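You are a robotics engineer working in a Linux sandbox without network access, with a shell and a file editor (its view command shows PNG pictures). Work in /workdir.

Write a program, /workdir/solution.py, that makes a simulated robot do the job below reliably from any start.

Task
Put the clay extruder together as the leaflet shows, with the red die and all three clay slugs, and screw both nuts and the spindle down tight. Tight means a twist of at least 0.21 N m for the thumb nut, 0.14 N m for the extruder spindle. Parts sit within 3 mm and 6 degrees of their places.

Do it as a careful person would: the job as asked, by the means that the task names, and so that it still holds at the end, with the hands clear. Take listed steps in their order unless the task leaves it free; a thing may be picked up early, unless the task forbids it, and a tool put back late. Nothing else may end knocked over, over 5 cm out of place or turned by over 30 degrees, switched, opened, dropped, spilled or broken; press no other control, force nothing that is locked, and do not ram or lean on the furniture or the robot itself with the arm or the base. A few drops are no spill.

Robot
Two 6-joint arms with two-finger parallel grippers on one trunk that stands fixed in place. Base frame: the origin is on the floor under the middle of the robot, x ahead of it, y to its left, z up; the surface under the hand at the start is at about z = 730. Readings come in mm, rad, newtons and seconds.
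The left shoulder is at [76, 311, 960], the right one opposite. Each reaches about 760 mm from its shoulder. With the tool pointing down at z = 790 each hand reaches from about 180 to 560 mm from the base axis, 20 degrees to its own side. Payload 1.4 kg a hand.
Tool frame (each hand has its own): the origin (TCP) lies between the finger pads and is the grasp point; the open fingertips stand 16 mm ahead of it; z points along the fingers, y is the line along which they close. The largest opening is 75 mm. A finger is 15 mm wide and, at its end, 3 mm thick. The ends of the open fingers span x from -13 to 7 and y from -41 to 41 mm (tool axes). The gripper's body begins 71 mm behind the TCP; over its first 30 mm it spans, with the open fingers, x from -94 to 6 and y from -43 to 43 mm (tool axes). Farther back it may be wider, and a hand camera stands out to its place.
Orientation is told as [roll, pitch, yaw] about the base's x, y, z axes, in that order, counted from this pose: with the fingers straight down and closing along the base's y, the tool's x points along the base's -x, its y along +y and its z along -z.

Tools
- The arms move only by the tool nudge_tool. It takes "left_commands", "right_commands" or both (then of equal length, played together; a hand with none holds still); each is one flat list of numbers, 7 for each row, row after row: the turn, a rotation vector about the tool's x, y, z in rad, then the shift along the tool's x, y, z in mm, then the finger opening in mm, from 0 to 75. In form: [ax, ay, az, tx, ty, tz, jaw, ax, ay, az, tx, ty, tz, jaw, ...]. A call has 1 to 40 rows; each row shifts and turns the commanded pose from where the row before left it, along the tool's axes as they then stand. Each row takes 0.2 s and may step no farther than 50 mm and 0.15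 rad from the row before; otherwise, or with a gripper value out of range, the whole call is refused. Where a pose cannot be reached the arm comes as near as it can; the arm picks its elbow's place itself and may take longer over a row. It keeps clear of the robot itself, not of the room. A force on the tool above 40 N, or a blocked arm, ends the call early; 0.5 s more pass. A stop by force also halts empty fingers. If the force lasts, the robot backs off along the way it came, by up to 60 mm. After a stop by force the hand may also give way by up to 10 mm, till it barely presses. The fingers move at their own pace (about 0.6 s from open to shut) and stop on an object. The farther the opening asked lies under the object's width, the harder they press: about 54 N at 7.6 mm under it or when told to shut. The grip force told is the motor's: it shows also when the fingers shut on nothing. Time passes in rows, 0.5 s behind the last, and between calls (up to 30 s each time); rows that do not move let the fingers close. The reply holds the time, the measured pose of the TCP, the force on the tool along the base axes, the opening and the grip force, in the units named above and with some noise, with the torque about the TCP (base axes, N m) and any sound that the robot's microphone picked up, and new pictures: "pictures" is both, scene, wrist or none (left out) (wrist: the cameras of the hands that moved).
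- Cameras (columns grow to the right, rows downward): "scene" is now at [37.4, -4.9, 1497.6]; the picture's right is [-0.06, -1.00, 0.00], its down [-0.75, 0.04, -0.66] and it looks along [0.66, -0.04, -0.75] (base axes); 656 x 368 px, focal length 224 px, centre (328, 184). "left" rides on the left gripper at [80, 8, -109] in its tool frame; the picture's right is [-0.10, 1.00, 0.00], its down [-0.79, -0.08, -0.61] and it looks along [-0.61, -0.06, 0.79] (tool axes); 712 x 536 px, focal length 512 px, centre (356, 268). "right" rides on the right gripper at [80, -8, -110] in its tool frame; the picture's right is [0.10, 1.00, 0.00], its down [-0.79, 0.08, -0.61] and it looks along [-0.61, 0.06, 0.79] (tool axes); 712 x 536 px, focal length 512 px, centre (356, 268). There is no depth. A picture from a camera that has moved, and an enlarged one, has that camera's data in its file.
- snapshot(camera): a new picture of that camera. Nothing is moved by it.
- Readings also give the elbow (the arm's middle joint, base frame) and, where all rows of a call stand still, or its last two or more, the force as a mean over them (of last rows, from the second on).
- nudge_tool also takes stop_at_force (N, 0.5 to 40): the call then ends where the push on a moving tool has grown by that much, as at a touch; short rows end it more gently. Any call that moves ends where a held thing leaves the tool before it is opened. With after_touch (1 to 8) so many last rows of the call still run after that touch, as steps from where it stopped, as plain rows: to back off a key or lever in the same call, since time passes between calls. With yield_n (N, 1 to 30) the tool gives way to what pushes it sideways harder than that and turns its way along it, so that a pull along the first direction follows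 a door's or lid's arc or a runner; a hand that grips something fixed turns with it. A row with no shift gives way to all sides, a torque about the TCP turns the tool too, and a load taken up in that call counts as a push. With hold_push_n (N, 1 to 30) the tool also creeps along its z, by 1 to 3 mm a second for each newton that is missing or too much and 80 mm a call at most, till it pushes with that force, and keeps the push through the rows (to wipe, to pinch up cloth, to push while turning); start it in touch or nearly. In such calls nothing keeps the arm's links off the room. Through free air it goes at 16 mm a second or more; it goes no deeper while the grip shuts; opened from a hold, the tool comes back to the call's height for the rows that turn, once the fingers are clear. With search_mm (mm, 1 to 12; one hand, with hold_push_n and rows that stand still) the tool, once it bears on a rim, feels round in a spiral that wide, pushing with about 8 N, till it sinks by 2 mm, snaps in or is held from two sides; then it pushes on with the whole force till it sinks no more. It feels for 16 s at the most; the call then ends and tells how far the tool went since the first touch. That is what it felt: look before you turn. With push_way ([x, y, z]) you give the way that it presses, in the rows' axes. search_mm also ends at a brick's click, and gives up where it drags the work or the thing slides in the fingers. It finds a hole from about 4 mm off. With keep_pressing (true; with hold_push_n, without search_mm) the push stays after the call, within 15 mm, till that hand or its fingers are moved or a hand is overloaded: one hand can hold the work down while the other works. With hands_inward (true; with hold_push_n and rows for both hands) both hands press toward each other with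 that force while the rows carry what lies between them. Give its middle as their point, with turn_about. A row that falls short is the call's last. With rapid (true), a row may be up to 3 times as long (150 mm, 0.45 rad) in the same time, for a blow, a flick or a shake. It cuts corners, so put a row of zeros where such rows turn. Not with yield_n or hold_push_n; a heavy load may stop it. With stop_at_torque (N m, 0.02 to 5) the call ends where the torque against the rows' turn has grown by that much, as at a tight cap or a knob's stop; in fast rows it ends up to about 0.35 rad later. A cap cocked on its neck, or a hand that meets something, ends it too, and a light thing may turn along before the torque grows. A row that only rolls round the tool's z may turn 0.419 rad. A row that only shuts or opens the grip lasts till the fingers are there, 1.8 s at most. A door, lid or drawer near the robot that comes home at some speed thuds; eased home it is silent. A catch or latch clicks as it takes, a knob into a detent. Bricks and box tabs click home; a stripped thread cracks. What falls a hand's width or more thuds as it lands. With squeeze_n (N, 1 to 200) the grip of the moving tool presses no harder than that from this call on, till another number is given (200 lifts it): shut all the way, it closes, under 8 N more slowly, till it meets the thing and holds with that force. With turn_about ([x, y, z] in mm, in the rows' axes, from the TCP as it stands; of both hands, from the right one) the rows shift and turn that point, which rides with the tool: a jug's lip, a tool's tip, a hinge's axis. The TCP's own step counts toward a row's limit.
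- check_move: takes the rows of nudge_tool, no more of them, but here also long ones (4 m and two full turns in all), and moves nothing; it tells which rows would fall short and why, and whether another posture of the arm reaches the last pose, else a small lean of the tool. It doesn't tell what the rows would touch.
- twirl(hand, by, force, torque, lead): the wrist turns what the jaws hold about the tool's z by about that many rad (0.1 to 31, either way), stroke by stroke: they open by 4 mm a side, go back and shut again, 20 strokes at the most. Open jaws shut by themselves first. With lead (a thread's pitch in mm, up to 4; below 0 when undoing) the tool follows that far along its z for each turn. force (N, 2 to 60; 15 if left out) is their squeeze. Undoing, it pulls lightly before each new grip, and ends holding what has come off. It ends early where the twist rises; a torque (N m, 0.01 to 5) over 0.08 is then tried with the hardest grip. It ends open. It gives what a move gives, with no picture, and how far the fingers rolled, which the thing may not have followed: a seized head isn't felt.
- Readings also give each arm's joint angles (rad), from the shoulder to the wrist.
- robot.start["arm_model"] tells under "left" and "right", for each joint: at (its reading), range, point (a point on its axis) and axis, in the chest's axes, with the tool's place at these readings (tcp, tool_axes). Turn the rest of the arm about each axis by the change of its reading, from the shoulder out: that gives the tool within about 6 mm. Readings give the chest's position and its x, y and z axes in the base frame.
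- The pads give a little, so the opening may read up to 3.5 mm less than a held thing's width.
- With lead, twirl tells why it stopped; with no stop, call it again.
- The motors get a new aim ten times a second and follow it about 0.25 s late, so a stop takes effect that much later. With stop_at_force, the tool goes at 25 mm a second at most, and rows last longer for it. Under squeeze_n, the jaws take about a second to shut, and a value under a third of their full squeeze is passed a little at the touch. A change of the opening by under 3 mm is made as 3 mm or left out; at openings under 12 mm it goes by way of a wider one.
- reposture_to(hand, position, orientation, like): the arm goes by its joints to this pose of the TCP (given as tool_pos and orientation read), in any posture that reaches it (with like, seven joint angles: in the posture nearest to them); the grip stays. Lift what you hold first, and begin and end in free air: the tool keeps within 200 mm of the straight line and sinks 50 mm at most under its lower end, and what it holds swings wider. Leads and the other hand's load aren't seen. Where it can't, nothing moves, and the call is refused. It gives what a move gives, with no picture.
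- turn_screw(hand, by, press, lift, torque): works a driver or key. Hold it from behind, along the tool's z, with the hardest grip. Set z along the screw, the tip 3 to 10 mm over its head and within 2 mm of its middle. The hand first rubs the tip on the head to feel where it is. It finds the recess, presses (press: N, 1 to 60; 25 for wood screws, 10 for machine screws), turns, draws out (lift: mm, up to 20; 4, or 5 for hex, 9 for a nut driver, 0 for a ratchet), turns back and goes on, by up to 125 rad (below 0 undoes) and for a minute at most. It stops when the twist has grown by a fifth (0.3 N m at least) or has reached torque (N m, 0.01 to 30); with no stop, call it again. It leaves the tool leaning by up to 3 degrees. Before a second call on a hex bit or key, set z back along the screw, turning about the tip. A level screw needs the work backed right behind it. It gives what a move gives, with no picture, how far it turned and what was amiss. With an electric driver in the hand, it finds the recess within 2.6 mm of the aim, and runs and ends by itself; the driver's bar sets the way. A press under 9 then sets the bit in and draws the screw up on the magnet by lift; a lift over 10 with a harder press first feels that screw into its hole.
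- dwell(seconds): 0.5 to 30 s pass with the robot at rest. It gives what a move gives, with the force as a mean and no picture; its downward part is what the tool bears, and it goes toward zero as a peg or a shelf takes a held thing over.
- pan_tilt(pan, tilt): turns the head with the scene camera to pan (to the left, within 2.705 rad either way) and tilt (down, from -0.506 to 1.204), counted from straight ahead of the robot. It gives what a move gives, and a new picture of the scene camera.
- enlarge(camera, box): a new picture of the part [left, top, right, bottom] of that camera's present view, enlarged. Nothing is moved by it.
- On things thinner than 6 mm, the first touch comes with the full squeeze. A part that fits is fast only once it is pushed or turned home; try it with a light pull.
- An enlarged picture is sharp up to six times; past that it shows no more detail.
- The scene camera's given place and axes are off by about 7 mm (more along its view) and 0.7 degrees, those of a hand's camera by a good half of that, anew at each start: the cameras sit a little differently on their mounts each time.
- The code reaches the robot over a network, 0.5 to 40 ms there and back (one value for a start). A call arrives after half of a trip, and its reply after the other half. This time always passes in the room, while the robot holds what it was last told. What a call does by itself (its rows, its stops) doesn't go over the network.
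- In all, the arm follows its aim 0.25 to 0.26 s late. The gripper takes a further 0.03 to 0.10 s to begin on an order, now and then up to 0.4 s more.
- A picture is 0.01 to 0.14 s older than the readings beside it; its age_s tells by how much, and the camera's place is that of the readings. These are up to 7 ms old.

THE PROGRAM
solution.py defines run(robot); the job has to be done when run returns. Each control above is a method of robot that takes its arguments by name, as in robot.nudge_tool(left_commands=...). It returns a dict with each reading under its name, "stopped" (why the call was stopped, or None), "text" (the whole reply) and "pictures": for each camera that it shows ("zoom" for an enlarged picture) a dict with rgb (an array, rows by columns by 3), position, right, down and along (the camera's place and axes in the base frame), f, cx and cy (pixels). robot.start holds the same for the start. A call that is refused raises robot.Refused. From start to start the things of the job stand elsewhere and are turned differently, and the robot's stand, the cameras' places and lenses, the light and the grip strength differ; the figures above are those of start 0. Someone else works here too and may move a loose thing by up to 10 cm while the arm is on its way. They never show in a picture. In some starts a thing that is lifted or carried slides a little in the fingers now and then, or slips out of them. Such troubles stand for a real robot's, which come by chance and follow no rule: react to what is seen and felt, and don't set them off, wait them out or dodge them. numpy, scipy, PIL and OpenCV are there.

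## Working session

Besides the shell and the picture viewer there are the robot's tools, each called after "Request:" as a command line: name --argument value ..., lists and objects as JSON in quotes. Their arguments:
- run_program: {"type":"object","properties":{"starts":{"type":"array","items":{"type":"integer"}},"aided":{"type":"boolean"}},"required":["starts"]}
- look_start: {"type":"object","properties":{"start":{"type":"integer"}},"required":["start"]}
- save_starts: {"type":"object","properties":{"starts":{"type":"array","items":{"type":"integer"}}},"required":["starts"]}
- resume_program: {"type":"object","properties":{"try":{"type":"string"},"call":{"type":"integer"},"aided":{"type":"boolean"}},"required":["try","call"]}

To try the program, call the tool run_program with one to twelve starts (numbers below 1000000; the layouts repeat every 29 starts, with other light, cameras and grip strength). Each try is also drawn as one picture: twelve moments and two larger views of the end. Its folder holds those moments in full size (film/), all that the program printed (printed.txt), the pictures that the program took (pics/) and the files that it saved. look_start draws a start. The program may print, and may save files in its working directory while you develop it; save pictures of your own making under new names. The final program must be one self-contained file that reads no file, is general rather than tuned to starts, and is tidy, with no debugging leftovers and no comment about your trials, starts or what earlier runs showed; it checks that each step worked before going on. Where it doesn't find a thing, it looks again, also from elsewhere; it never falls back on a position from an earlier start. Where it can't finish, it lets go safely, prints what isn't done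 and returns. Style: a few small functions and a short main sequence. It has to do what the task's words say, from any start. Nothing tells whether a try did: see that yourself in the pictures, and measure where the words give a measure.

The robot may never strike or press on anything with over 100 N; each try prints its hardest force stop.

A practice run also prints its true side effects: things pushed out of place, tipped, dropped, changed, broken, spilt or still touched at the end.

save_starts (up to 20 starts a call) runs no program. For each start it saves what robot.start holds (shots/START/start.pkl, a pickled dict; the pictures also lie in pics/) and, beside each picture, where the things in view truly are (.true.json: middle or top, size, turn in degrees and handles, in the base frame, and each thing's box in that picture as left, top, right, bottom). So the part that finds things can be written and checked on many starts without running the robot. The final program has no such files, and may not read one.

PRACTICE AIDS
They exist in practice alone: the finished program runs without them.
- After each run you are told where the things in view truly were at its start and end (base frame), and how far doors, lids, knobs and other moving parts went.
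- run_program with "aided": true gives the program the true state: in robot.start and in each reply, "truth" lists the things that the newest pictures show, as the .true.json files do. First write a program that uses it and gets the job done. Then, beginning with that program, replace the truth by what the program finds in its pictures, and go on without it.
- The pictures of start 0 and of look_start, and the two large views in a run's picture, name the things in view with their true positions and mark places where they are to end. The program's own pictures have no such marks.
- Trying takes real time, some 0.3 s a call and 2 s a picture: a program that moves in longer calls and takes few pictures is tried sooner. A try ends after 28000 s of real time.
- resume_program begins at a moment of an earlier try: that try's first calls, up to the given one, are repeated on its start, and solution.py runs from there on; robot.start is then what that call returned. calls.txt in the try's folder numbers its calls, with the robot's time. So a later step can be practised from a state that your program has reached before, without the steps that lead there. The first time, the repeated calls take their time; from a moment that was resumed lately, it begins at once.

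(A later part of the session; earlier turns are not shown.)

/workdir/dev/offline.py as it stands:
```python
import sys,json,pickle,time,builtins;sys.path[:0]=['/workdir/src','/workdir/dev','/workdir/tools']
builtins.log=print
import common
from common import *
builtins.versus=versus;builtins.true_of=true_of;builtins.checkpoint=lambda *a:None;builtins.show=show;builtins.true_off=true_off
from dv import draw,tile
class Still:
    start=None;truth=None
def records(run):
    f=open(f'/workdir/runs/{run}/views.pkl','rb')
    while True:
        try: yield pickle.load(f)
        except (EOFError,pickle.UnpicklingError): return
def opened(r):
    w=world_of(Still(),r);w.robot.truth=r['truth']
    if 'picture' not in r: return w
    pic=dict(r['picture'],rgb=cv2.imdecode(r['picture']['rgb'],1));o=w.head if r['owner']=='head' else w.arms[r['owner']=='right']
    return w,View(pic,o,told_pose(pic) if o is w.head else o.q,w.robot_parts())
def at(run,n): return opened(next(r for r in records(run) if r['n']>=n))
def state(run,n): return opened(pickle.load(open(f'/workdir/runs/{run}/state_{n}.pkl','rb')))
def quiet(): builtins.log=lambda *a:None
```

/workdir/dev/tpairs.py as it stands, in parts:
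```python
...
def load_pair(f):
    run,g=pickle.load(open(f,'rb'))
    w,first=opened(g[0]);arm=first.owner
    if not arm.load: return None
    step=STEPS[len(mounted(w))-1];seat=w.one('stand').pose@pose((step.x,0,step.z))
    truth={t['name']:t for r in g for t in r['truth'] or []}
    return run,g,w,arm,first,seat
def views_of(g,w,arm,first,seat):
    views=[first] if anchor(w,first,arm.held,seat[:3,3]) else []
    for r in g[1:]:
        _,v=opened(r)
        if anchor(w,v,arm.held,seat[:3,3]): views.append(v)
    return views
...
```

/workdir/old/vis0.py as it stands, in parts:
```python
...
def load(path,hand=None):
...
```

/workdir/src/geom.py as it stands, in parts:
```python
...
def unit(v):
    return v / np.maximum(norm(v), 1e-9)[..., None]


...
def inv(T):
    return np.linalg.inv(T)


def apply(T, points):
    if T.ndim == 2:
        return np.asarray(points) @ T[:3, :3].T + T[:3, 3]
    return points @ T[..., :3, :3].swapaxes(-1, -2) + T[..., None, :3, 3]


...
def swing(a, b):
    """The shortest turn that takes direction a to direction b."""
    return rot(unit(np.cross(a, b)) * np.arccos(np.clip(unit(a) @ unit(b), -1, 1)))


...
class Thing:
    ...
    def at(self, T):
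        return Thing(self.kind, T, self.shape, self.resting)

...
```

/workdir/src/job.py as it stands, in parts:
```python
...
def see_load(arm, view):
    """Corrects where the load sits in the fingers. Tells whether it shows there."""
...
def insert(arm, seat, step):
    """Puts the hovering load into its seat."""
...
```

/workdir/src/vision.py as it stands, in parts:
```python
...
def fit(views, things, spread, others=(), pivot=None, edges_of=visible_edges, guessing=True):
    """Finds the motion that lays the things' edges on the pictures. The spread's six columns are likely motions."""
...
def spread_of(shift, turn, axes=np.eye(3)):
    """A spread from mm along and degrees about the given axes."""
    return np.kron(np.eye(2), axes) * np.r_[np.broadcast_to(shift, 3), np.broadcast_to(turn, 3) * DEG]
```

```bash
cd /workdir; cat src/survey.py
```

```text
from calib import *


# ---------------------------------------------------------------- finding things

Look = collections.namedtuple("Look", "count solid colour leeway tilts")  # one solid's colour against the table's; degrees
ANY_TILT = (0, 15, 30, 48, 68, 90, 115, 145, 180)
LOOKS = {
    "board": Look(1, 0, (-0.22, 0.3, 0.06), (0.2, 0.1, 0.05), (0,)),
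    "stand": Look(1, 0, (-0.75, -1.0, 0.19), (0.4, 0.4, 0.15), (0,)),
    "leaflet": Look(1, 1, (-0.9, -0.8, 0.1), (0.4, 0.4, 0.15), (0,)),
    "holder": Look(1, 0, (-0.35, 0.55, 0.1), (0.4, 0.12, 0.05), (0,)),
    "green die": Look(1, 0, (-0.65, -0.56, 0.95), (0.5, 0.5, 0.3), (0, 25)),
    "yellow die": Look(1, 0, (-0.27, 1.7, 0.9), (0.5, 0.5, 0.3), (0, 25)),
    "spindle": Look(1, 2, (-0.67, 1.3, -0.6), (0.5, 0.5, 0.3), (0, 70, 78, 86, 94)),
    "die": Look(1, 0, (-0.67, 1.4, -0.67), (0.5, 0.5, 0.3), ANY_TILT[:6]),
    "yoke": Look(1, 0, (-0.75, -0.9, 0.19), (0.4, 0.45, 0.15), (0, 25, 90, 165)),
    "barrel": Look(1, 1, (-0.6, 0.05, 0.02), (0.4, 0.2, 0.05), (0, 15, 82, 90, 98, 180)),
    "piston": Look(1, 0, (0.1, -0.2, -0.01), (0.25, 0.08, 0.04), ANY_TILT),
    "slug": Look(3, 0, (-0.6, -0.02, -0.03), (0.25, 0.1, 0.04), ANY_TILT[:6]),
    "nut": Look(2, 1, (-1.0, -0.3, -0.07), (0.45, 0.1, 0.05), ANY_TILT),
}
ROUND = ("holder", "green die", "yellow die", "die", "barrel", "piston", "slug", "nut")
SUPPORTS = ("table", "board", "wall")
BEVELS, LIKELY, SURE = 0.25, 0.16, 0.25
CELL = 4.0
GRID = np.stack(np.meshgrid(np.arange(200, 900, CELL), np.arange(-600, 600, CELL), [TABLE_Z + 28], indexing="ij"), -1)[:, :, 0]


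def resting_axes(kind):
    """The ways in which a thing of this kind may lie."""
    return [turn(Z, yaw) @ turn(X, tilt_ * DEG) for tilt_ in LOOKS[kind].tilts
            for yaw in np.linspace(0, 2 * np.pi, int(24 * np.sin(tilt_ * DEG)) + 1 if kind in ROUND else 60, endpoint=False)]


@functools.cache
def painted(kind):
    """Some points within the solid that has the kind's colour."""
    corners = SHAPES[kind].solids[LOOKS[kind].solid].edges()[:, 0]
    points = np.random.default_rng(0).dirichlet(np.full(len(corners), 3 / len(corners)), 30) @ corners
    return points - points.mean(0) + corners.mean(0)


@functools.cache
def girth(kind):
    """How much outline a thing of this kind usually shows."""
    return outline(Thing(kind, np.eye(4), resting=False), np.array([-400, 200, 800]), BEVELS)[2].sum()


def oddness(thing):
    """Things mostly stand upright, except the spindle."""
    return 0.0 if thing.kind == "spindle" else 0.03 * tilt(thing.pose)


def missing(world, kind):
    return LOOKS[kind].count - sum(t.kind == kind for t in world.things + [arm.load for arm in world.arms if arm.load])


def standing(things):
    return [t for t in things if t.kind not in SUPPORTS]


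def perched(thing):
    """Whether a loose thing lies on top of something."""
    return thing.points[:, 2].min() > TABLE_Z + 50


def mounted(world):
    """The stand and the parts that sit on it."""
    return [world.one("stand")] + [t for t in world.things if not t.resting]


def ground(world, points):
    """The height of the table, the board or the stand's foot under each point."""
    insides = (0.3 - t.distance(points * [1, 1, 0] + (t.pose[2, 3] + PLATE / 2) * Z) / 1.5 for t in world.things if t.kind in ("board", "stand"))
    return TABLE_Z + PLATE * sum(np.clip(inside, 0, 1) for inside in insides)


def rested(world, thing, eye, tipping):
    """The thing, slid along the line of sight, and tipped by steps of so many degrees, till it lies on the ground."""
    ray, around = (thing.middle - eye) / (thing.middle - eye)[2], np.linspace(0, 2 * np.pi, 16, endpoint=False)
    tips = np.r_[np.zeros((1, 6)), np.c_[np.zeros((16, 3)), np.cos(around), np.sin(around), np.zeros(16)]] * DEG
    for share in (0, 1, 1, 1, 0.6, 0.6, 0.3, 0.3, 0.15, 0.15, 0.07, 0.03):
        poses = motion(tips[:17 if tipping else 1] * share * tipping, thing.middle) @ thing.pose
        points = apply(poses, thing.shape.points)
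        rise = ((TABLE_Z if thing.kind == "board" else ground(world, points)) - points[..., 2]).max(1)
        thing = thing.at(shifted(poses[rise.argmin()], 0.6 * rise.min() * ray))
    return thing


def best_matches(view, things, likeness=None, count=5):
    """Slides each of the things across the picture. Gives those that match it best, and the best upright one."""
    kind, radius, rng = things[0].kind, things[0].shape.radius, np.random.default_rng(0)
    scale = view.f / norm(things[0].middle - view.eye)
    blur = min((2.5, 4, 6, 10), key=lambda b: abs(b - 0.07 * radius * scale))
    steps = np.arange(-14, 15) * blur / scale
    shifts = np.array([s for s in itertools.product(steps, steps, [0]) if np.hypot(*s[:2]) < radius]) @ view.pose[:3, :3].T
    offsets, found = view.project(things[0].middle + shifts)[:, None] - view.project(things[0].middle), []
    for thing in things:
        points, tangents, weights = outline(thing.in_the_air(), view.eye, BEVELS)
        i = rng.choice(len(points), 120, p=weights / weights.sum())
        i = i[~thing.hides(points[i], view.eye)]
        support = edge_support(view, view.project(points[i]) + offsets, edge_normals(view, points[i], tangents[i]), blur)
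        merit = (support - 0.25).sum(1) / 120 * weights.sum() / girth(kind) - oddness(thing)
        if likeness:
            merit += 0.3 * likeness(kind, view.project(apply(thing.pose, painted(kind))) + offsets).mean(1)
        found.append((merit.max(), thing.at(shifted(thing.pose, shifts[merit.argmax()]))))
    things = [thing for _, thing in sorted(found, key=lambda f: -f[0])]
    return things[:count] + [t for t in things if tilt(t.pose) < DEG and t not in things[:count]][:1]


def close_fit(world, view, part):
    """How well a close picture shows a part near where the head saw it, and the pose that it shows."""
    others, found = world.all_but(part), []
    ray = unit(part.middle - world.head.sight().eye)
    turned = [part.at(shifted(axes, part.middle - apply(axes, part.shape.middle))) for axes in resting_axes(part.kind) if part.kind in ROUND]
    for guess in [part] + (best_matches(view, turned, count=8) if turned else []):
        spread = spread_of([2.5, 2.5, 4], 0, swing(Z, ray)) + spread_of(0, {"yoke": 3, "spindle": [2, 2, 20]}.get(part.kind, 6), guess.pose[:3, :3])
        for share in (1, 0.5):
            result = fit([view], [guess.in_the_air()], share * spread, others, edges_of=functools.partial(visible_edges, bevels=BEVELS), guessing=share == 1)
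            guess = guess.at(result.move @ guess.pose)
        shown = visible_edges(view, [guess.in_the_air()], others, BEVELS)[2].sum() / girth(part.kind)
        floating = abs((guess.points[:, 2] - ground(world, guess.points)).min())
        found.append(((result.score - 0.3) * shown ** 0.6 - oddness(guess) - 0.01 * max(floating - 7, 0), result.score, guess.pose))
    log('  close', part.kind, ' '.join(f'{a:.2f},{b:.2f},{tilt(T) / DEG:.0f}' for a, b, T in found))
    return max(found, key=lambda f: f[0])[1:]


class Search:
    """Looks for things in one picture."""

    def __init__(self, world, view):
        self.world, self.view, self.pixels = world, view, view.project(GRID)
        self.bare = view.shows(GRID, standing(world.things), depth=-2)
        self.bare &= ~sum((t.distance(GRID) < 25 for t in world.things if t.kind == "leaflet"), np.zeros_like(self.bare))
        self.away = np.maximum(sum(t.distance(GRID) for t in world.things if t.kind == "board"), np.zeros(self.bare.shape))
        table = lookup(view.colours, self.pixels) - np.multiply.outer(ground(world, GRID) > TABLE_Z, LOOKS["board"].colour)
        self.table = np.median(table[self.bare & (self.away < 80)], axis=0)

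    def likeness(self, kind, pixels):
        return np.exp(-0.25 * norm((lookup(self.view.colours, pixels) - self.table - LOOKS[kind].colour) / LOOKS[kind].leeway) ** 2)

    def seeds(self, kind):
        """Places that have the kind's colour and edges around, best first."""
        size = np.sqrt(np.prod(painted(kind)[:, :2].std(0))) / CELL
        edges = norm(self.view.edges_at(self.pixels, 4))
        like = self.likeness(kind, self.pixels) * (1 - self.likeness("board", self.pixels)) * self.bare
        merit = cv2.GaussianBlur(like, (0, 0), size) - 0.4 * cv2.GaussianBlur(like, (0, 0), 3 * size)
        merit *= cv2.GaussianBlur(edges * self.bare, (0, 0), 1.5 * size) / (1 + (self.away / 150) ** 2 * (kind != "leaflet"))
        for _ in range(LOOKS[kind].count + 5):
            seed = GRID[np.unravel_index(np.argmax(merit * self.bare), merit.shape)]
            merit[norm(GRID - seed) < 3 * size * CELL] = 0
            yield seed

    def guesses(self, kind, seed):
        """The poses near a seed whose outlines and colour match best."""
        ray, things = (seed - self.view.eye) / (seed - self.view.eye)[2], []
        for axes in resting_axes(kind):
            inner = apply(axes, painted(kind))
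            height = TABLE_Z + PLATE / 2 - apply(axes, SHAPES[kind].points)[:, 2].min() + inner[:, 2].mean()
            things.append(Thing(kind, shifted(axes, seed + ray * (height - seed[2]) - inner.mean(0))))
        return best_matches(self.view, things, self.likeness)

    def evidence(self, thing, trust=0.0):
        """How much the edges and the colour in the picture speak for a thing. A hidden colour counts by the trust."""
        view, others, inner = self.view, self.world.all_but(thing), apply(thing.pose, painted(thing.kind))
        points, tangents, weights = visible_edges(view, [thing.in_the_air()], others, BEVELS)
        if not len(points):
            return 0.0
        pixels, normals = view.project(points)[None], edge_normals(view, points, tangents)
        contrast = abs(self.likeness(thing.kind, pixels + 2 * normals) - self.likeness(thing.kind, pixels - 2 * normals))
        support = np.maximum(edge_support(view, pixels, normals, 1.5), contrast)[0]
        seen = view.shows(inner, standing(others))
        colour = (self.likeness(thing.kind, view.project(inner)[None])[0] @ seen + 3 * trust) / (seen.sum() + 3)
        return (support - 0.3) @ weights / girth(thing.kind) * min(colour / 0.6, 1)

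    def polished(self, thing, tipping, leaning):
        """The thing, laid onto the picture and onto the ground."""
        others, size = self.world.all_but(thing), thing.shape.radius / 30
        for share in (1, 0.3):
            thing = rested(self.world, thing, self.view.eye, tipping)
            spread = spread_of([2 + size, 2 + size, 0.01], [leaning, leaning, 4]) * share
            found = fit([self.view], [thing.in_the_air()], spread, others, edges_of=functools.partial(visible_edges, bevels=BEVELS), guessing=share * size > 1.5)
            thing = thing.at(found.move @ thing.pose)
        return thing

    def best_of(self, guesses):
        """The evidence for the best pose near these guesses, and the thing at that pose. Steady poses are preferred."""
        tries = [(self.polished(t, 0, 0.01), 0.0) for t in guesses if len(LOOKS[t.kind].tilts) == 1]
        if not tries:
            tries = [(self.polished(t, 8, 1), 0.0) for t in guesses] + [(self.polished(t, 0, 5), 0.1) for t in guesses[:3]]
        scores = [self.evidence(thing) - oddness(thing) - doubt for thing, doubt in tries]
        return max(scores), tries[np.argmax(scores)][0]

    def follow(self, group):
        """Shifts a rigid group of things onto the picture. Tells whether it is still there, as far as that shows."""
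        thing, others = group[0], self.world.all_but(*group)
        shown = visible_edges(self.view, [thing.in_the_air()], self.world.all_but(thing), BEVELS)[2].sum() / girth(thing.kind)
        if shown < 0.35:
            return True
        found = fit([self.view], [t.in_the_air() for t in group], spread_of([2, 2, 0.01], [0.01, 0.01, 1]), others,
                    edges_of=functools.partial(visible_edges, bevels=BEVELS), guessing=False)
        for t in group:
            t.pose = found.move @ t.pose
        log('  follow', thing.kind, round(shown, 2), round(self.evidence(thing, 0.6), 2), gap(pose(thing.middle), found.move @ pose(thing.middle))[:2])
        return self.evidence(thing, trust=0.6) > LIKELY * min(shown, 1)

    def find_board(self):
        """Adds the board to the world, where it covers the most of its colour."""
        woody, yaws = self.likeness("board", self.pixels), np.arange(0, 180, 3) * DEG
        offsets = np.mgrid[-90:91, -90:91, 1:2][..., 0].transpose(1, 2, 0) * CELL
        shapes = [np.float32(Thing("board", turn(Z, yaw)).distance(offsets) < 0) for yaw in yaws]
        covers = np.array([cv2.filter2D(woody, -1, shape / shape.sum(), borderType=cv2.BORDER_CONSTANT) for shape in shapes])
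        k, i, j = np.unravel_index(covers.argmax(), covers.shape)
        log('  board', covers.max())
        if covers.max() < 0.3:
            raise Trouble("the board isn't to be seen")
        self.world.things = [t for t in self.world.things if t.kind != "board"]
        self.world.things.append(self.polished(Thing("board", turn(Z, yaws[k], GRID[i, j] - SHAPES["board"].middle)), 0, 0.01))

    def find(self, kind):
        """Adds the missing things of a kind to the world."""
        def add(thing):
            if missing(self.world, kind) and all(t.distance(thing.middle) > 3 + 35 * (t.kind == "leaflet") for t in standing(self.world.things)):
                self.world.things.append(thing)
                self.bare[self.bare] = ~thing.hides(GRID[self.bare], self.view.eye, depth=-2)

        unsure = []
        for seed in self.seeds(kind):
            if not missing(self.world, kind):
                break
            score, thing = self.best_of(self.guesses(kind, seed))
            log('  seed', kind, seed, round(score, 2), thing.middle, round(tilt(thing.pose) / DEG))
            if score > SURE:
                add(thing)
            elif score > LIKELY and all(t.kind != kind or t.distance(thing.middle) > 10 for t in self.world.mirages):
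                unsure.append((score, thing))
        for _, thing in sorted(unsure, key=lambda f: -f[0]):
            add(thing)


def follow_stand(world, view):
    """Keeps track of the stand and what it carries."""
    group, before = mounted(world), world.things
    if Search(world, view).follow(group):
        return
    world.things = world.all_but(*group)
    Search(world, view).find("stand")
    found, world.things = [t.pose for t in world.things if t.kind == "stand"], before
    log('  STAND LOST', len(found))
    if found:
        move = twin("stand", found[0], group[0].pose) @ inv(group[0].pose)
        for thing in group:
            thing.pose = move @ thing.pose


def twin(kind, goal, like):
    """The goal, turned about its axis as far as a thing of this kind doesn't mind, to be nearest the given pose."""
    T = inv(goal) @ like
    return goal @ turn(Z, np.pi * (T[0, 0] < 0) if kind in ("yoke", "stand") else np.arctan2(T[1, 0] - T[0, 1], T[0, 0] + T[1, 1]))


def update(world, known=()):
    """Brings the world up to date with what the head sees. Gives the cells that it saw bare."""
    x, y, _ = (520, 0, 0) if missing(world, "board") else world.one("board").middle
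    view = world.head.mosaic(np.array(list(itertools.product((x - 230, x + 290), (y - 520, y + 520), (TABLE_Z, TABLE_Z + 70)))))
    world.things = [t for t in world.things if t.kind != "clutter"]
    search = Search(world, view)
    if missing(world, "board") or not search.follow([world.one("board")]):
        search.find_board()
    loose = [t for t in standing(world.things) if t.kind != "stand" and t.resting and not perched(t) and t not in known]
    for thing in loose:
        if not search.follow([thing]):
            world.things.remove(thing)
    if not missing(world, "stand"):
        follow_stand(world, view)
    search = Search(world, view)
    for kind in LOOKS:
        search.find(kind)
    return search.bare


def survey(world, kinds=(), looks=0):
    """Looks at everything with the arms out of the way, and then for things of these kinds that are missing."""
    for arm in world.arms:
        arm.park()
    bare = update(world)
    if missing(world, "stand"):
        raise Trouble("the stand isn't to be seen")
    seek(world, kinds, bare, looks)


def seek(world, kinds, bare, looks):
    """Looks for missing things with the hands' cameras, first where the head can't see."""
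    def visible(choice):
        sight = choice[0].sight(choice[1])
        seen = spots[sight.frames(spots, 40) & (unit(sight.eye - spots)[:, 2] > 0.5)]
        return sight.shows(seen, standing(world.things), depth=-8).sum()

    chance = np.exp(-(np.maximum(world.one("board").distance(GRID), 0) / 100) ** 2) * (world.one("stand").distance(GRID) > 0)
    for _ in range(looks):
        if not any(missing(world, kind) for kind in kinds):
            break
        chance *= np.where(cv2.erode(np.uint8(bare), np.ones((9, 9))), 0.05, 1)
        spots = world.rng.choice(GRID.reshape(-1, 3), 200, p=chance.ravel() / chance.sum())
        choices = [(arm, q) for arm in world.arms for spot in spots[:8] for q in viewpoints(arm, spot, 300, 450, 45, 100, steepest=-0.6)[:4]]
        if choices:
            arm, q = max(choices, key=visible)
            arm.set_jaw(OPEN)
            arm.travel(q, margin=40)
            search = Search(world, arm.view())
            for kind in kinds:
                search.find(kind)
            bare = search.bare
            arm.park()


def prepare(world):
    """Finds the things and learns the errors of arms and cameras."""
    world.things = [t for t in world.things if t.kind == "table"] + [Thing("clutter", pose((720, 0, TABLE_Z)))]
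    world.call("pan_tilt", pan=world.rng.uniform(-0.06, 0.06), tilt=0.95)
    survey(world)
    world.things.append(Thing("wall", pose((500, world.one("board").middle[1] - 740, 0))))
    calibration = Calibration(world)
    calibration.add(world.head.view(world.one("stand").points, 100))
    for arm in world.arms:
        calibrate(calibration, arm)
        arm.park()
    world.things = [t for t in world.things if t.kind not in LOOKS or t in calibration.anchors]
    survey(world, LOOKS, looks=3)
```

```bash
cd /workdir; cat dev/vw.py dev/pairs.py dev/tp3.py dev/tp3s.py dev/vpair.py; ls /tmp/pairs | wc -l
```

```text
"""vw.py run n n n ... : recorded views with the believed load/mounted things"""
import sys;sys.path.insert(0,'/workdir/dev')
from offline import *
ims=[];args=sys.argv[1:]
for spec in args:
    run,ns=spec.split(':');ns=[int(n) for n in ns.split(',')]
    for r in records(run):
        if r['n']>max(ns): break
        if r['n'] in ns:
            w,v=opened(r);held=[a.held for a in w.arms if a.load]
            im=draw(v,held+([] if held else standing(w.things)),1,w.things if held else (),gamma=.7)
            s=min(370/im.shape[0],500/im.shape[1]) if r['owner']!='head' else 1000/im.shape[1];im=cv2.resize(im,None,fx=s,fy=s,interpolation=cv2.INTER_AREA)
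            cv2.putText(im,f"{r['n']} {r['by']}",(4,16),0,.55,(0,255,255),1);ims.append(im)
tile(ims,3 if max(i.shape[1] for i in ims)<600 else 1)
"""collects the recorded picture pairs of sight_load"""
import sys;sys.path.insert(0,'/workdir/dev')
from offline import *
import glob
out=[]
for run in sys.argv[1:]:
    group=None
    for r in records(run):
        if r['by']=='sight_load': group=[r];out.append((run,group))
        elif r['by']=='second_view' and group is not None: group.append(r)
        else: group=None
for i,(run,g) in enumerate(out):
    pickle.dump((run,g),open(f'/tmp/pairs/{run}_{g[0]["n"]:04d}.pkl','wb'))
print(len(out))
import sys;sys.path.insert(0,'/workdir/dev')
from tpairs import *
import job
quiet();out={};last={}
_fl=job.fit_load
def fl(*a):
    r=_fl(*a);last['s']=r[0];return r
job.fit_load=fl
for f in sorted(glob.glob('/tmp/pairs/*.pkl'))[int(sys.argv[1])::2]:
    x=load_pair(f)
    if not x: continue
    run,g,w,arm,first,seat=x
    if run=='034_start1' and 300<g[0]['n']<460 or run=='034_start14' and 330<g[0]['n']<350: continue
    if len(sys.argv)>2 and arm.load.kind not in sys.argv[2:]: continue
    see_load(arm,first)
    views=views_of(g,w,arm,first,seat)
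    if len(views)<2: print('no anchor',f,len(views),first in views);continue
    try: T=job.fuse(arm,first,views[:2],seat)
    except Trouble: print('trouble',f);continue
    out[f,'new']=(arm.load.kind,last['s'],truth_error(w,g,arm.load.kind,T))
pickle.dump(out,open(f'/tmp/var{sys.argv[1]}.pkl','wb'))
import pickle,numpy as np,sys
np.set_printoptions(suppress=True,precision=1)
o={**pickle.load(open('/tmp/var0.pkl','rb')),**pickle.load(open('/tmp/var1.pkl','rb'))}
names=list(dict.fromkeys(n for f,n in o))
for k in 'die barrel slug piston yoke nut spindle'.split():
    for n in names:
        if not any(v[0]==k for v in o.values()): continue
        r=[(f,v) for (f,m),v in sorted(o.items()) if v[0]==k and v[2] and m==n]
        e=np.array([v[2][0] for f,v in r]);s=np.array([v[1] for f,v in r]);t=np.array([abs(v[2][1]-v[2][2]) for f,v in r])
        bad=[f[13:-4].replace('_start','/')+f'({np.abs(v[2][0]).max():.0f},{abs(v[2][1]-v[2][2]):.0f})' for f,v in r if np.abs(v[2][0]).max()>2.5 or abs(v[2][1]-v[2][2])>4]
        print(k,n,len(r),'score',np.percentile(s,[0,10,50]).round(2).tolist(),'p90',np.percentile(abs(e),90,axis=0),round(np.percentile(t,90),1),len(bad),' '.join(bad[:14]))
import sys;sys.path.insert(0,'/workdir/dev')
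from tpairs import *
quiet();ims=[]
for name in sys.argv[1:]:
    run,g,w,arm,first,seat=load_pair(f'/tmp/pairs/{name}.pkl')
    see_load(arm,first);views=views_of(g,w,arm,first,seat)
    tool=first.pose@inv(arm.mount);pad,held=(tool@PAD)[:3,3],arm.load.at(tool@arm.load.pose)
    found=fit(views,[held],spread_of(2,[0.7,2,0.7],tool[:3,:3]),w.things,pivot=pad)
    T=found.move@held.pose;e=truth_error(w,g,held.kind,T)
    for v in views:
        s=min(480/v.size[1],600/v.size[0])
        im=draw(v,[held.at(T)],s,w.things,gamma=.6)
        ims.append(im)
    print(name,found.score,e,[ (round(fit([v],[held.at(T)],spread_of(.01,.01),w.things,guessing=False).score,2),round(visible_edges(v,[held.at(T)],w.things)[2].sum())) for v in views])
tile(ims,2)
362
```

```bash
cd /workdir; export OMP_NUM_THREADS=1; time python dev/pairs.py $(cd runs; ls -d 035_*); ls /tmp/pairs | grep -E "035_start(44_044|32_06[34]|35_044)"; cat dev/tpairs.py; df -h /tmp | tail -1
```

```text
326
035_start32_0640.pkl
035_start32_0646.pkl
035_start35_0445.pkl
035_start44_0441.pkl
import sys;sys.path.insert(0,'/workdir/dev')
from offline import *
import glob
def load_pair(f):
    run,g=pickle.load(open(f,'rb'))
    w,first=opened(g[0]);arm=first.owner
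    if not arm.load: return None
    step=STEPS[len(mounted(w))-1];seat=w.one('stand').pose@pose((step.x,0,step.z))
    truth={t['name']:t for r in g for t in r['truth'] or []}
    return run,g,w,arm,first,seat
def views_of(g,w,arm,first,seat):
    views=[first] if anchor(w,first,arm.held,seat[:3,3]) else []
    for r in g[1:]:
        _,v=opened(r)
        if anchor(w,v,arm.held,seat[:3,3]): views.append(v)
    return views
def truth_error(w,g,kind,T):
    """error of the believed middle against the true one (stand axes), true tilt, believed tilt"""
    w.robot.truth=[t for r in g[::-1] for t in r['truth'] or []]
    st=true_of(w,'stand',T[:3,3])
    if not st: return None
    mine=w.one('stand');M=twin('stand',turn(Z,st[1]*DEG,st[0])@pose((0,0,-92)),mine.pose)@inv(mine.pose)@T
    r=true_of(w,kind,apply(M,SHAPES[kind].middle))
    return r and (apply(M,SHAPES[kind].middle)-r[0],r[2],tilt(M)/DEG)
if __name__=='__main__':
    quiet();out={}
    for f in sorted(glob.glob('/tmp/pairs/*.pkl'))[int(sys.argv[1])::2]:
        x=load_pair(f)
        if not x: continue
        run,g,w,arm,first,seat=x
        see_load(arm,first);views=views_of(g,w,arm,first,seat)
        if len(views)<2: continue
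        tool=first.pose@inv(arm.mount);pad,held=(tool@PAD)[:3,3],arm.load.at(tool@arm.load.pose)
        found=fit(views,[held],spread_of(2,[0.7,2,0.7],tool[:3,:3]),w.things,pivot=pad)
        e=truth_error(w,g,held.kind,found.move@held.pose)
        pitch=np.arctan2(-inv(arm.load.pose)[2,0],-inv(arm.load.pose)[2,2])/DEG
        out[f]=(held.kind,found.score,e,pitch)
    pickle.dump(out,open(f'/tmp/base{sys.argv[1]}.pkl','wb'))
/dev/vda        252G   12G   70G  15% /
real	0m5.294s
user	0m1.015s
sys	0m1.891s
```

```bash
cd /workdir; export OMP_NUM_THREADS=1; python dev/vpair.py 035_start32_0640 035_start35_0445 035_start44_0441
```

```text
035_start32_0640 0.7713506776099539 (array([-0.63, -1.24,  0.14]), 1, np.float64(0.627039052388675)) [(np.float64(0.6), 77), (np.float64(0.91), 97)]
035_start35_0445 0.7524537413911347 (array([-0.19, -1.76,  0.02]), 2, np.float64(0.6468790018640386)) [(np.float64(0.65), 78), (np.float64(0.85), 99)]
035_start44_0441 0.7866177279212956 (array([ 0.39,  0.62, -0.47]), 2, np.float64(1.9054136596424813)) [(np.float64(0.64), 78), (np.float64(0.88), 129)]
```

View /tmp/m.png

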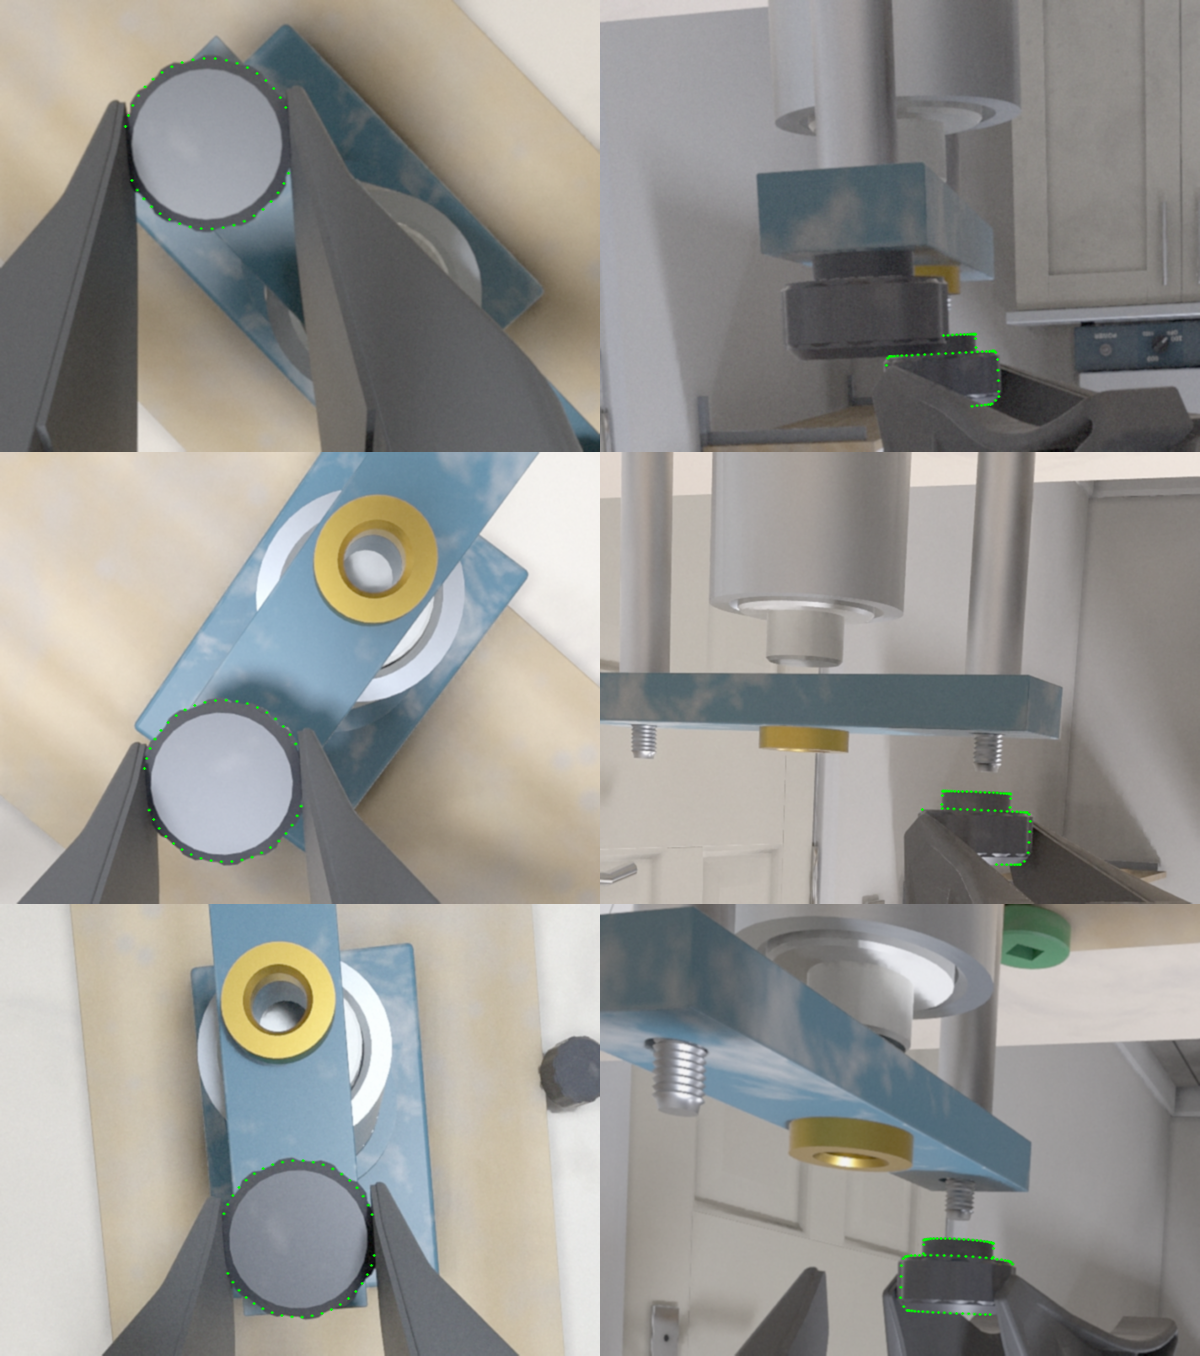

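```bash
cd /workdir; export OMP_NUM_THREADS=1; cat > /tmp/md.py <<'E'
import sys;sys.path.insert(0,'/workdir/dev')
from tpairs import *
quiet()
out=[]
for f in sorted(glob.glob('/tmp/pairs/035*.pkl'))[int(sys.argv[1])::2]:
    x=load_pair(f)
    if not x: continue
    run,g,w,arm,first,seat=x
    see_load(arm,first)
    views=views_of(g,w,arm,first,seat)[:2]
    if len(views)<2: continue
    part=arm.load.at(first.pose @ inv(arm.mount) @ arm.load.pose)
    ray = unit(part.middle - views[0].eye)
    r=[]
    for view,s in (views[0],5),(views[0],2),(views[1],5):
        fo=fit([view], [part], spread_of([0.7, 0.7, s], 1, swing(Z, ray)), w.things)
        r+=[fo.score,(apply(fo.move, part.middle)-part.middle) @ ray]
    out.append((f,part.kind,first in views,r))
pickle.dump(out,open(f'/tmp/md{sys.argv[1]}.pkl','wb'))
E
(python /tmp/md.py 0 & python /tmp/md.py 1; wait); python - <<'E'
import pickle,numpy as np
np.set_printoptions(suppress=True,precision=2,linewidth=200)
o=pickle.load(open('/tmp/md0.pkl','rb'))+pickle.load(open('/tmp/md1.pkl','rb'))
for k in 'die barrel slug piston yoke nut spindle'.split():
    r=np.array([x[3] for x in o if x[1]==k]);print(k,len(r),np.percentile(abs(r[:,1::2]),[50,90,100],axis=0).T.tolist().__repr__()[:0],np.percentile(abs(r[:,1::2]),[50,90,100],axis=0).T.ravel())
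for x in sorted(o):
    if max(np.abs(x[3][1::2]))>4: print(x[0][11:-4],x[1],x[2],np.array(x[3]))
E
```

```text
die 27  [0.08 0.77 1.73 0.07 0.41 0.69 0.35 0.94 1.73]
barrel 34  [0.01 0.02 0.05 0.01 0.02 0.04 0.24 0.74 0.86]
slug 81  [0.06 0.3  1.06 0.05 0.16 0.76 0.5  1.2  4.76]
piston 29  [0.17 0.39 4.88 0.13 0.24 0.28 0.46 1.31 2.04]
yoke 37  [0.01 0.12 2.95 0.01 0.11 2.76 0.98 2.17 4.53]
nut 85  [ 0.24  1.22 19.9   0.12  0.44  0.85  1.97  8.42 11.79]
spindle 33  [1.57 4.28 5.8  0.54 1.89 2.26 1.62 4.97 9.42]
035_start1_0831 spindle False [ 0.32  2.52  0.29 -1.14  0.53 -9.42]
035_start1_0838 spindle False [ 0.38 -0.07  0.38 -0.03  0.53 -7.18]
035_start25_0833 spindle False [ 0.74 -5.16  0.73 -0.41  0.81 -3.66]
035_start32_0640 nut True [ 0.98 18.36  0.62 -0.42  0.91 -0.28]
035_start32_0646 nut True [ 0.96 18.66  0.73 -0.71  0.44 -0.42]
035_start32_0650 nut True [ 0.98 19.01  0.77 -0.77  0.48 -3.16]
035_start32_0653 nut True [ 0.98 18.57  0.72 -0.54  0.62 -6.44]
035_start35_0445 nut True [ 0.98 19.86  0.76 -0.85  0.86  1.18]
035_start38_0352 piston True [ 0.84  4.88  0.91 -0.22  0.96 -0.46]
035_start38_0648 nut True [ 0.97 19.9   0.72  0.23  0.66  1.02]
035_start38_0664 nut True [ 0.88 -0.47  0.88 -0.36  0.59  8.8 ]
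035_start38_0801 spindle False [ 0.21 -1.12  0.21 -0.44  0.32  5.54]
035_start38_0810 spindle False [ 0.07 -1.32  0.11 -0.17  0.28 -5.22]
035_start40_0774 spindle False [ 0.72 -5.8   0.66 -1.65  0.73  1.38]
035_start42_0366 slug True [0.85 0.5  0.85 0.36 0.59 4.76]
035_start42_0926 spindle False [0.86 4.38 0.78 1.1  0.72 1.54]
035_start43_0588 nut True [ 0.67 -1.21  0.68 -0.04  0.5   7.61]
035_start43_0607 nut True [ 0.69  0.05  0.69  0.04  0.47 10.46]
035_start43_0613 nut True [0.68 0.54 0.68 0.32 0.53 8.75]
035_start43_0616 nut True [ 0.66 -0.73  0.65 -0.2   0.5   8.94]
035_start43_0622 nut True [ 0.69 -0.97  0.67 -0.69  0.5   6.46]
035_start43_0628 nut True [ 0.71 -0.32  0.67 -0.36  0.48  5.31]
035_start43_0634 nut True [ 0.69 -0.9   0.68  0.08  0.52  9.08]
035_start43_0643 nut True [ 0.65 -1.48  0.67 -0.03  0.5  11.79]
035_start43_0646 nut True [ 0.66 -0.98  0.68 -0.03  0.43 10.93]
035_start43_0649 nut True [0.72 0.15 0.72 0.11 0.54 9.05]
035_start43_0652 nut True [ 0.67 -0.16  0.67 -0.12  0.43 10.76]
035_start43_0661 nut True [ 0.67 -1.02  0.67 -0.61  0.53  7.92]
035_start43_0899 spindle False [ 0.69 -5.58  0.64 -1.94  0.65 -0.19]
035_start44_0441 nut True [ 0.98 18.18  0.67 -0.55  0.81  0.23]
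035_start47_0435 yoke False [ 0.86 -2.95  0.86 -2.76  0.83 -4.41]
035_start47_0444 yoke False [ 0.91 -1.88  0.91 -1.63  0.92 -4.53]
```

```bash
cd /workdir; n=$(grep -n "doesn't go into" runs/035_start43/log.txt | head -1 | cut -d: -f1); grep -n "CHECKPOINT" runs/035_start43/log.txt | tail -8;  tail -n +$((n-150)) runs/035_start43/log.txt | head -152 | grep -E "load2|lower|TROUBLE|FETCH|held|hold_push" | cut -c1-210
```

```text
990:CHECKPOINT mounted 448 204
1166:CHECKPOINT second nut 552 213
1209:CHECKPOINT taken 577 220
1488:CHECKPOINT taken 704 303
1552:CHECKPOINT mounted 732 323
1749:CHECKPOINT spindle 849 335
1792:CHECKPOINT taken 873 340
1867:CHECKPOINT mounted 910 369
  load2 0.57 [ 0.05 -0.11  0.03  0.    0.66  0.  ] OFF [8.26 8.1  1.44] TRUE [-8.   6.  10.1] yaw 35.0 tilt 71 stand ([420.0, -85.0, 834.0], -90.0, 0)
  load2 0.6 [-1.14 -0.25  2.22 -0.12  0.14  0.04] OFF [2.11 9.51 0.76] TRUE [-3.   2.  11.1] yaw 35.0 tilt 70 stand ([420.0, -85.0, 834.0], -90.0, 0)
  lower [-0.48  0.03  6.43 -0.2   0.25  0.07] [ 0.9 -1.   6.2]
  lower [ 0.4  -0.81  3.96 -0.74 -0.49 -0.25] [-1.3  0.7 14.8]
#611 nudge_tool {'left_commands': 2, 'hold_push_n': 5, 'search_mm': 3, 'push_way': [0.40867333796749156, 0.019164886499403733, 0.9124794846789563]} t=876.6 [416.1, -31.6, 955.8] F[-0.2, -0.8, 7.6] M[-0.01, -0.0
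  lower [-0.08  0.51  5.06 -1.89 -1.65 -1.18] [-0.2 -0.8  7.6]
  lower [-0.08  0.51  5.06 -1.89 -1.65 -1.18] [-0.2 -0.8  7.6]
  load2 0.58 [-0.64 -0.41  1.81 -0.04  1.17  0.02] OFF [0.76 6.28 1.84] TRUE [-1.   2.   8.1] yaw 34.0 tilt 67 stand ([420.0, -85.0, 834.0], -90.0, 0)
  load2 0.58 [-0.52 -0.1   1.28  0.04  0.57 -0.02] OFF [0.07 6.75 2.39] TRUE [-1.   2.   8.1] yaw 34.0 tilt 67 stand ([420.0, -85.0, 834.0], -90.0, 0)
  load2 0.61 [-1.58 -0.69  3.34 -0.1   0.15  0.03] OFF [8.24 6.05 2.2 ] TRUE [-6.   8.   8.1] yaw 35.0 tilt 72 stand ([420.0, -85.0, 834.0], -90.0, 0)
  load2 0.59 [ 0.06  0.32 -0.32 -0.06 -0.01  0.02] OFF [2.63 8.34 0.11] TRUE [ 0.   4.  10.1] yaw 35.0 tilt 70 stand ([420.0, -85.0, 834.0], -90.0, 0)
  lower [ 0.05  0.59  6.41  0.18 -0.2  -0.09] [ 0.7 -0.1  4. ]
  lower [ 0.84 -0.16  4.03 -0.47 -0.93  0.24] [-0.4  0.5 13. ]
#626 nudge_tool {'left_commands': 2, 'hold_push_n': 5, 'search_mm': 3, 'push_way': [0.4068471603912298, 0.012788529649953473, 0.9134067229832421]} t=915.6 [417.8, -31.8, 955.5] F[-0.5, -0.3, 8.3] M[0.01, 0.06, 
  lower [ 2.47  1.39  4.6  -1.76 -0.7   0.54] [-0.5 -0.3  8.3]
  lower [ 2.47  1.39  4.6  -1.76 -0.7   0.54] [-0.5 -0.3  8.3]
  load2 0.54 [ 0.15  0.07 -0.26  0.02 -0.1  -0.  ] OFF [3.02 6.75 2.47] TRUE [2.  2.  8.1] yaw 35.0 tilt 68 stand ([420.0, -85.0, 834.0], -90.0, 0)
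  load2 0.58 [-0.04  0.09 -0.07  0.   -0.41  0.  ] OFF [3.01 7.33 2.08] TRUE [1.  3.  8.1] yaw 35.0 tilt 68 stand ([420.0, -85.0, 834.0], -90.0, 0)
  load2 0.58 [-1.34  0.14  1.4  -0.   -1.88  0.01] OFF [2.94 6.51 1.27] TRUE [-1.   4.   9.1] yaw 35.0 tilt 71 stand ([420.0, -85.0, 834.0], -90.0, 0)
  lower [ 0.05  1.57  6.01  0.4  -0.38 -0.11] [-0.1  0.9  1.6]
  lower [-0.13  1.27  5.47  0.64 -0.13 -0.05] [-0.5  2.1  3.8]
  lower [ 0.06  1.26  5.08  0.36  0.29 -0.04] [-2.   3.   4.8]
  lower [-0.43  0.87  4.95  0.2   0.27  0.04] [-0.9  1.  10.6]
  lower [-1.25  0.83  2.82 -0.26 -0.23 -0.08] [-1.9  2.9 16.6]
#641 nudge_tool {'left_commands': 2, 'hold_push_n': 5, 'search_mm': 3, 'push_way': [0.36161543196496204, 0.02144163839447563, 0.9320807558939058]} t=952.6 [415.8, -29.3, 954.4] F[-2.4, 2.2, 5.1] M[-0.01, 0.01, 
  lower [ 1.41  4.83  4.25 -1.37  0.97 -0.78] [-2.4  2.2  5.1]
  lower [ 1.41  4.83  4.25 -1.37  0.97 -0.78] [-2.4  2.2  5.1]
  load2 0.58 [-1.42 -0.39  2.09  0.03 -1.14 -0.01] OFF [2.77 5.81 1.93] TRUE [-3.   4.   8.1] yaw 34.0 tilt 72 stand ([420.0, -85.0, 834.0], -90.0, 0)
  load2 0.58 [ 0.32  0.04 -0.49 -0.19  0.25  0.09] OFF [5.34 8.52 3.02] TRUE [-1.   5.   8.1] yaw 35.0 tilt 73 stand ([421.0, -85.0, 834.0], -90.0, 0)
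  load2 0.58 [ 0.28 -0.1  -0.29  0.    0.43  0.01] OFF [5.43 7.91 1.05] TRUE [1.  5.  8.1] yaw 36.0 tilt 71 stand ([421.0, -85.0, 834.0], -90.0, 0)
  load2 0.54 [ 1.06  0.34 -2.36  0.07 -0.41 -0.02] OFF [ 2.58 10.66  0.98] TRUE [ 2.  -2.   9.1] yaw 36.0 tilt 70 stand ([421.0, -85.0, 834.0], -90.0, 0)
  lower [ 1.43 -1.17  6.35 -0.68 -0.7  -0.11] [-1.5  1.2  0.4]
  lower [ 1.16 -1.68  6.07 -0.22 -0.19 -0.11] [-1.4  1.5 -0.4]
  lower [ 1.15 -1.17  5.62 -0.44 -0.39  0.27] [-0.8  1.7  0.7]
  lower [ 1.53 -0.68  5.44 -0.41 -0.32 -0.13] [-0.5  0.9  1.9]
  lower [ 1.94 -2.41  2.76 -0.91 -1.18 -0.17] [-0.8  1.5 10. ]
#659 nudge_tool {'left_commands': 2, 'hold_push_n': 5, 'search_mm': 3, 'push_way': [0.4241291110672488, 0.019016238608216135, 0.905402054235852]} t=995.1 [420.8, -39.0, 950.8] F[-1.6, 1.0, 6.0] M[-0.01, 0.03, 0
  lower [ 3.8  -1.67  3.44 -0.74  0.   -0.7 ] [-1.6  1.   6. ]
  lower [ 3.8  -1.67  3.44 -0.74  0.   -0.7 ] [-1.6  1.   6. ]
  load2 0.53 [-0.03  0.02  0.08  0.02 -0.01 -0.01] OFF [6.61 3.14 1.04] TRUE [ 4.  -5.   4.1] yaw 35.0 tilt 78 stand ([420.0, -85.0, 834.0], -90.0, 0)
TROUBLE the nut doesn't go into its place
```

```bash
cd /workdir; tail -n +1166 runs/035_start43/log.txt | head -75 | grep -vE "follow|snapshot|enlarge" | cut -c1-200 | head -42; export OMP_NUM_THREADS=1;  python - <<'E'
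import sys;sys.path.insert(0,'/workdir/dev')
from offline import *
print([(r['n'],r['by']) for r in records('035_start43') if 560<r['n']<700 and r['owner']!='head'])
E
```

```text
CHECKPOINT second nut 552 213
#553 nudge_tool {'left_commands': 21} t=787.8 [278.3, 433.6, 997.1] F[0.9, 0.4, 0.5] M[-0.01, -0.01, 0.03] o=75.1 g=0.0 None  [5.3s]
#554 nudge_tool {'right_commands': 16} t=791.5 [277.5, -424.2, 1000.4] F[1.8, -1.3, 0.8] M[0.0, -0.01, 0.04] o=41.8 g=0.1 None  [3.9s]
FETCH nut [289.1 -84.9 745. ] tilt 90 TRUE d[-4.9 -1.9 -0. ] tilt 90 left 0.72 85.0 pitch 90 roll -14 False
#562 nudge_tool {'left_commands': 1} t=796.8 [277.6, 433.1, 997.4] F[0.1, 1.1, 0.2] M[0.0, 0.0, 0.03] o=42.2 g=0.1 None  [4.2s]
#563 nudge_tool {'left_commands': 34} t=804.2 [282.1, -84.5, 844.1] F[-0.6, 1.0, 0.2] M[0.06, -0.02, -0.03] o=42.2 g=0.1 None  [6.7s]
#564 nudge_tool {'left_commands': 4} t=805.5 [285.0, -89.8, 814.5] F[-0.6, 0.0, 0.4] M[-0.01, 0.0, 0.02] o=42.2 g=0.0 None  [1.1s]
  close nut 0.48,0.84,90 0.47,0.83,91 0.36,0.71,35 0.32,0.69,80 0.26,0.62,102 0.29,0.66,80 0.35,0.68,40 0.25,0.63,146 0.33,0.67,40 0.19,0.52,4
  seen nut [288.1 -85.6 747.4] tilt 90 TRUE d[-5.9 -2.6  2.4] tilt 90 shift [-0.97 -0.72  2.45] [2.81 0.51] moved []
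#573 nudge_tool {'left_commands': 4} t=809.5 [283.3, -96.5, 773.5] F[-0.4, 0.2, 1.0] M[0.0, 0.0, -0.03] o=42.2 g=0.0 None  [2.0s]
#574 nudge_tool {'left_commands': 4} t=810.8 [282.3, -95.6, 761.0] F[0.5, -0.2, 0.1] M[0.01, 0.0, -0.04] o=42.2 g=0.0 None  [1.5s]
  miss [ 0.45 -0.59  0.43]
#575 nudge_tool {'left_commands': 1, 'squeeze_n': 30} t=812.2 [282.1, -95.7, 761.1] F[0.9, 0.1, 1.7] M[0.02, 0.03, 0.03] o=30.3 g=26.4 None  [1.5s]
#576 nudge_tool {'left_commands': 6} t=813.9 [282.2, -95.4, 789.5] F[-0.4, 0.3, -1.5] M[-0.02, -0.01, 0.0] o=30.3 g=26.2 None  [2.3s]
  load 0.72 [ -9.07  -0.73  12.08  -0.04 -66.56   0.05]
  held nut [284.5 -84.5 772. ] tilt 23 TRUE d[-8.5 -2.5 -1. ] tilt 90
CHECKPOINT taken 577 220
#578 nudge_tool {'left_commands': 25} t=822.1 [414.9, -30.0, 991.3] F[-0.7, 0.8, -1.4] M[0.02, -0.01, -0.02] o=30.3 g=25.9 None  [9.5s]
  load 0.66 [-0.28  0.16  0.17 -0.1  -0.98  0.04]
#587 nudge_tool {'left_commands': 4} t=825.4 [415.7, -32.1, 959.0] F[0.5, 0.0, 0.3] M[0.03, 0.02, 0.0] o=30.3 g=26.6 None  [3.2s]
  load 0.64 [-0.06  0.17 -0.2  -0.04 -0.8   0.02]
  anchor left 0.69 [-0.02 -1.09  0.44 -0.02 -0.8   0.55] [0.06 0.07 0.25]
#589 nudge_tool {'right_commands': 1} t=827.3 [277.1, -424.0, 1000.4] F[0.0, -1.0, 1.4] M[-0.01, 0.0, -0.01] o=74.7 g=0.1 None  [2.0s]
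  watch 129 25 1.53 57 [-163.81 -188.97   14.71]
#590 nudge_tool {'right_commands': 17} t=832.2 [328.0, -103.9, 971.1] F[1.1, -0.9, 0.6] M[0.01, 0.02, 0.02] o=74.7 g=0.1 None  [5.7s]
  anchor right 0.85 [-0.44  1.13 -0.37  0.31 -0.55  0.9 ] [0.05 0.09 0.41]
  load2 0.57 [-0.33  0.17  0.13 -0.01 -0.95 -0.  ] OFF [1.34 8.5  1.04] TRUE [-1.   3.   9.1] yaw 35.0 tilt 68 stand ([420.0, -85.0, 834.0], -90.0, 0)
#592 nudge_tool {'left_commands': 3} t=835.0 [415.3, -33.9, 957.0] F[-1.2, 0.5, -0.3] M[-0.03, -0.02, -0.04] o=30.3 g=26.1 None  [3.3s]
  lower [ 0.59 -0.39  7.13 -0.54 -0.05 -0.22] [-1.2  0.5 -0.3]
#593 nudge_tool {'left_commands': 2} t=835.9 [415.2, -34.2, 956.3] F[1.1, -0.3, 5.9] M[0.05, 0.01, 0.03] o=30.3 g=26.4 None  [2.3s]
  lower [ 0.52 -0.67  6.41 -0.29 -0.53  0.31] [ 1.1 -0.3  5.9]
#594 nudge_tool {'left_commands': 2} t=836.9 [416.0, -34.0, 955.7] F[-1.6, 0.5, 5.1] M[-0.01, -0.01, -0.01] o=30.3 g=26.1 None  [2.5s]
[(565, 'look_at'), (577, 'grasp'), (579, 'carry'), (588, 'sight_load'), (591, 'second_view'), (598, 'sight_load'), (599, 'second_view'), (601, 'sight_load'), (602, 'second_view'), (604, 'sight_load'), (605, 'second_view'), (607, 'sight_load'), (608, 'second_view'), (613, 'sight_load'), (614, 'second_view'), (616, 'sight_load'), (617, 'second_view'), (619, 'sight_load'), (620, 'second_view'), (622, 'sight_load'), (623, 'second_view'), (628, 'sight_load'), (629, 'second_view'), (631, 'sight_load'), (632, 'second_view'), (634, 'sight_load'), (635, 'second_view'), (643, 'sight_load'), (644, 'second_view'), (646, 'sight_load'), (647, 'second_view'), (649, 'sight_load'), (650, 'second_view'), (652, 'sight_load'), (653, 'second_view'), (661, 'sight_load'), (662, 'second_view'), (667, 'carry'), (682, 'look_at'), (692, 'look_at')]
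```

```bash
cd /workdir; export OMP_NUM_THREADS=1; python dev/vw.py 035_start43:565,577,579,588,591,599
```

```text
(no output)
```

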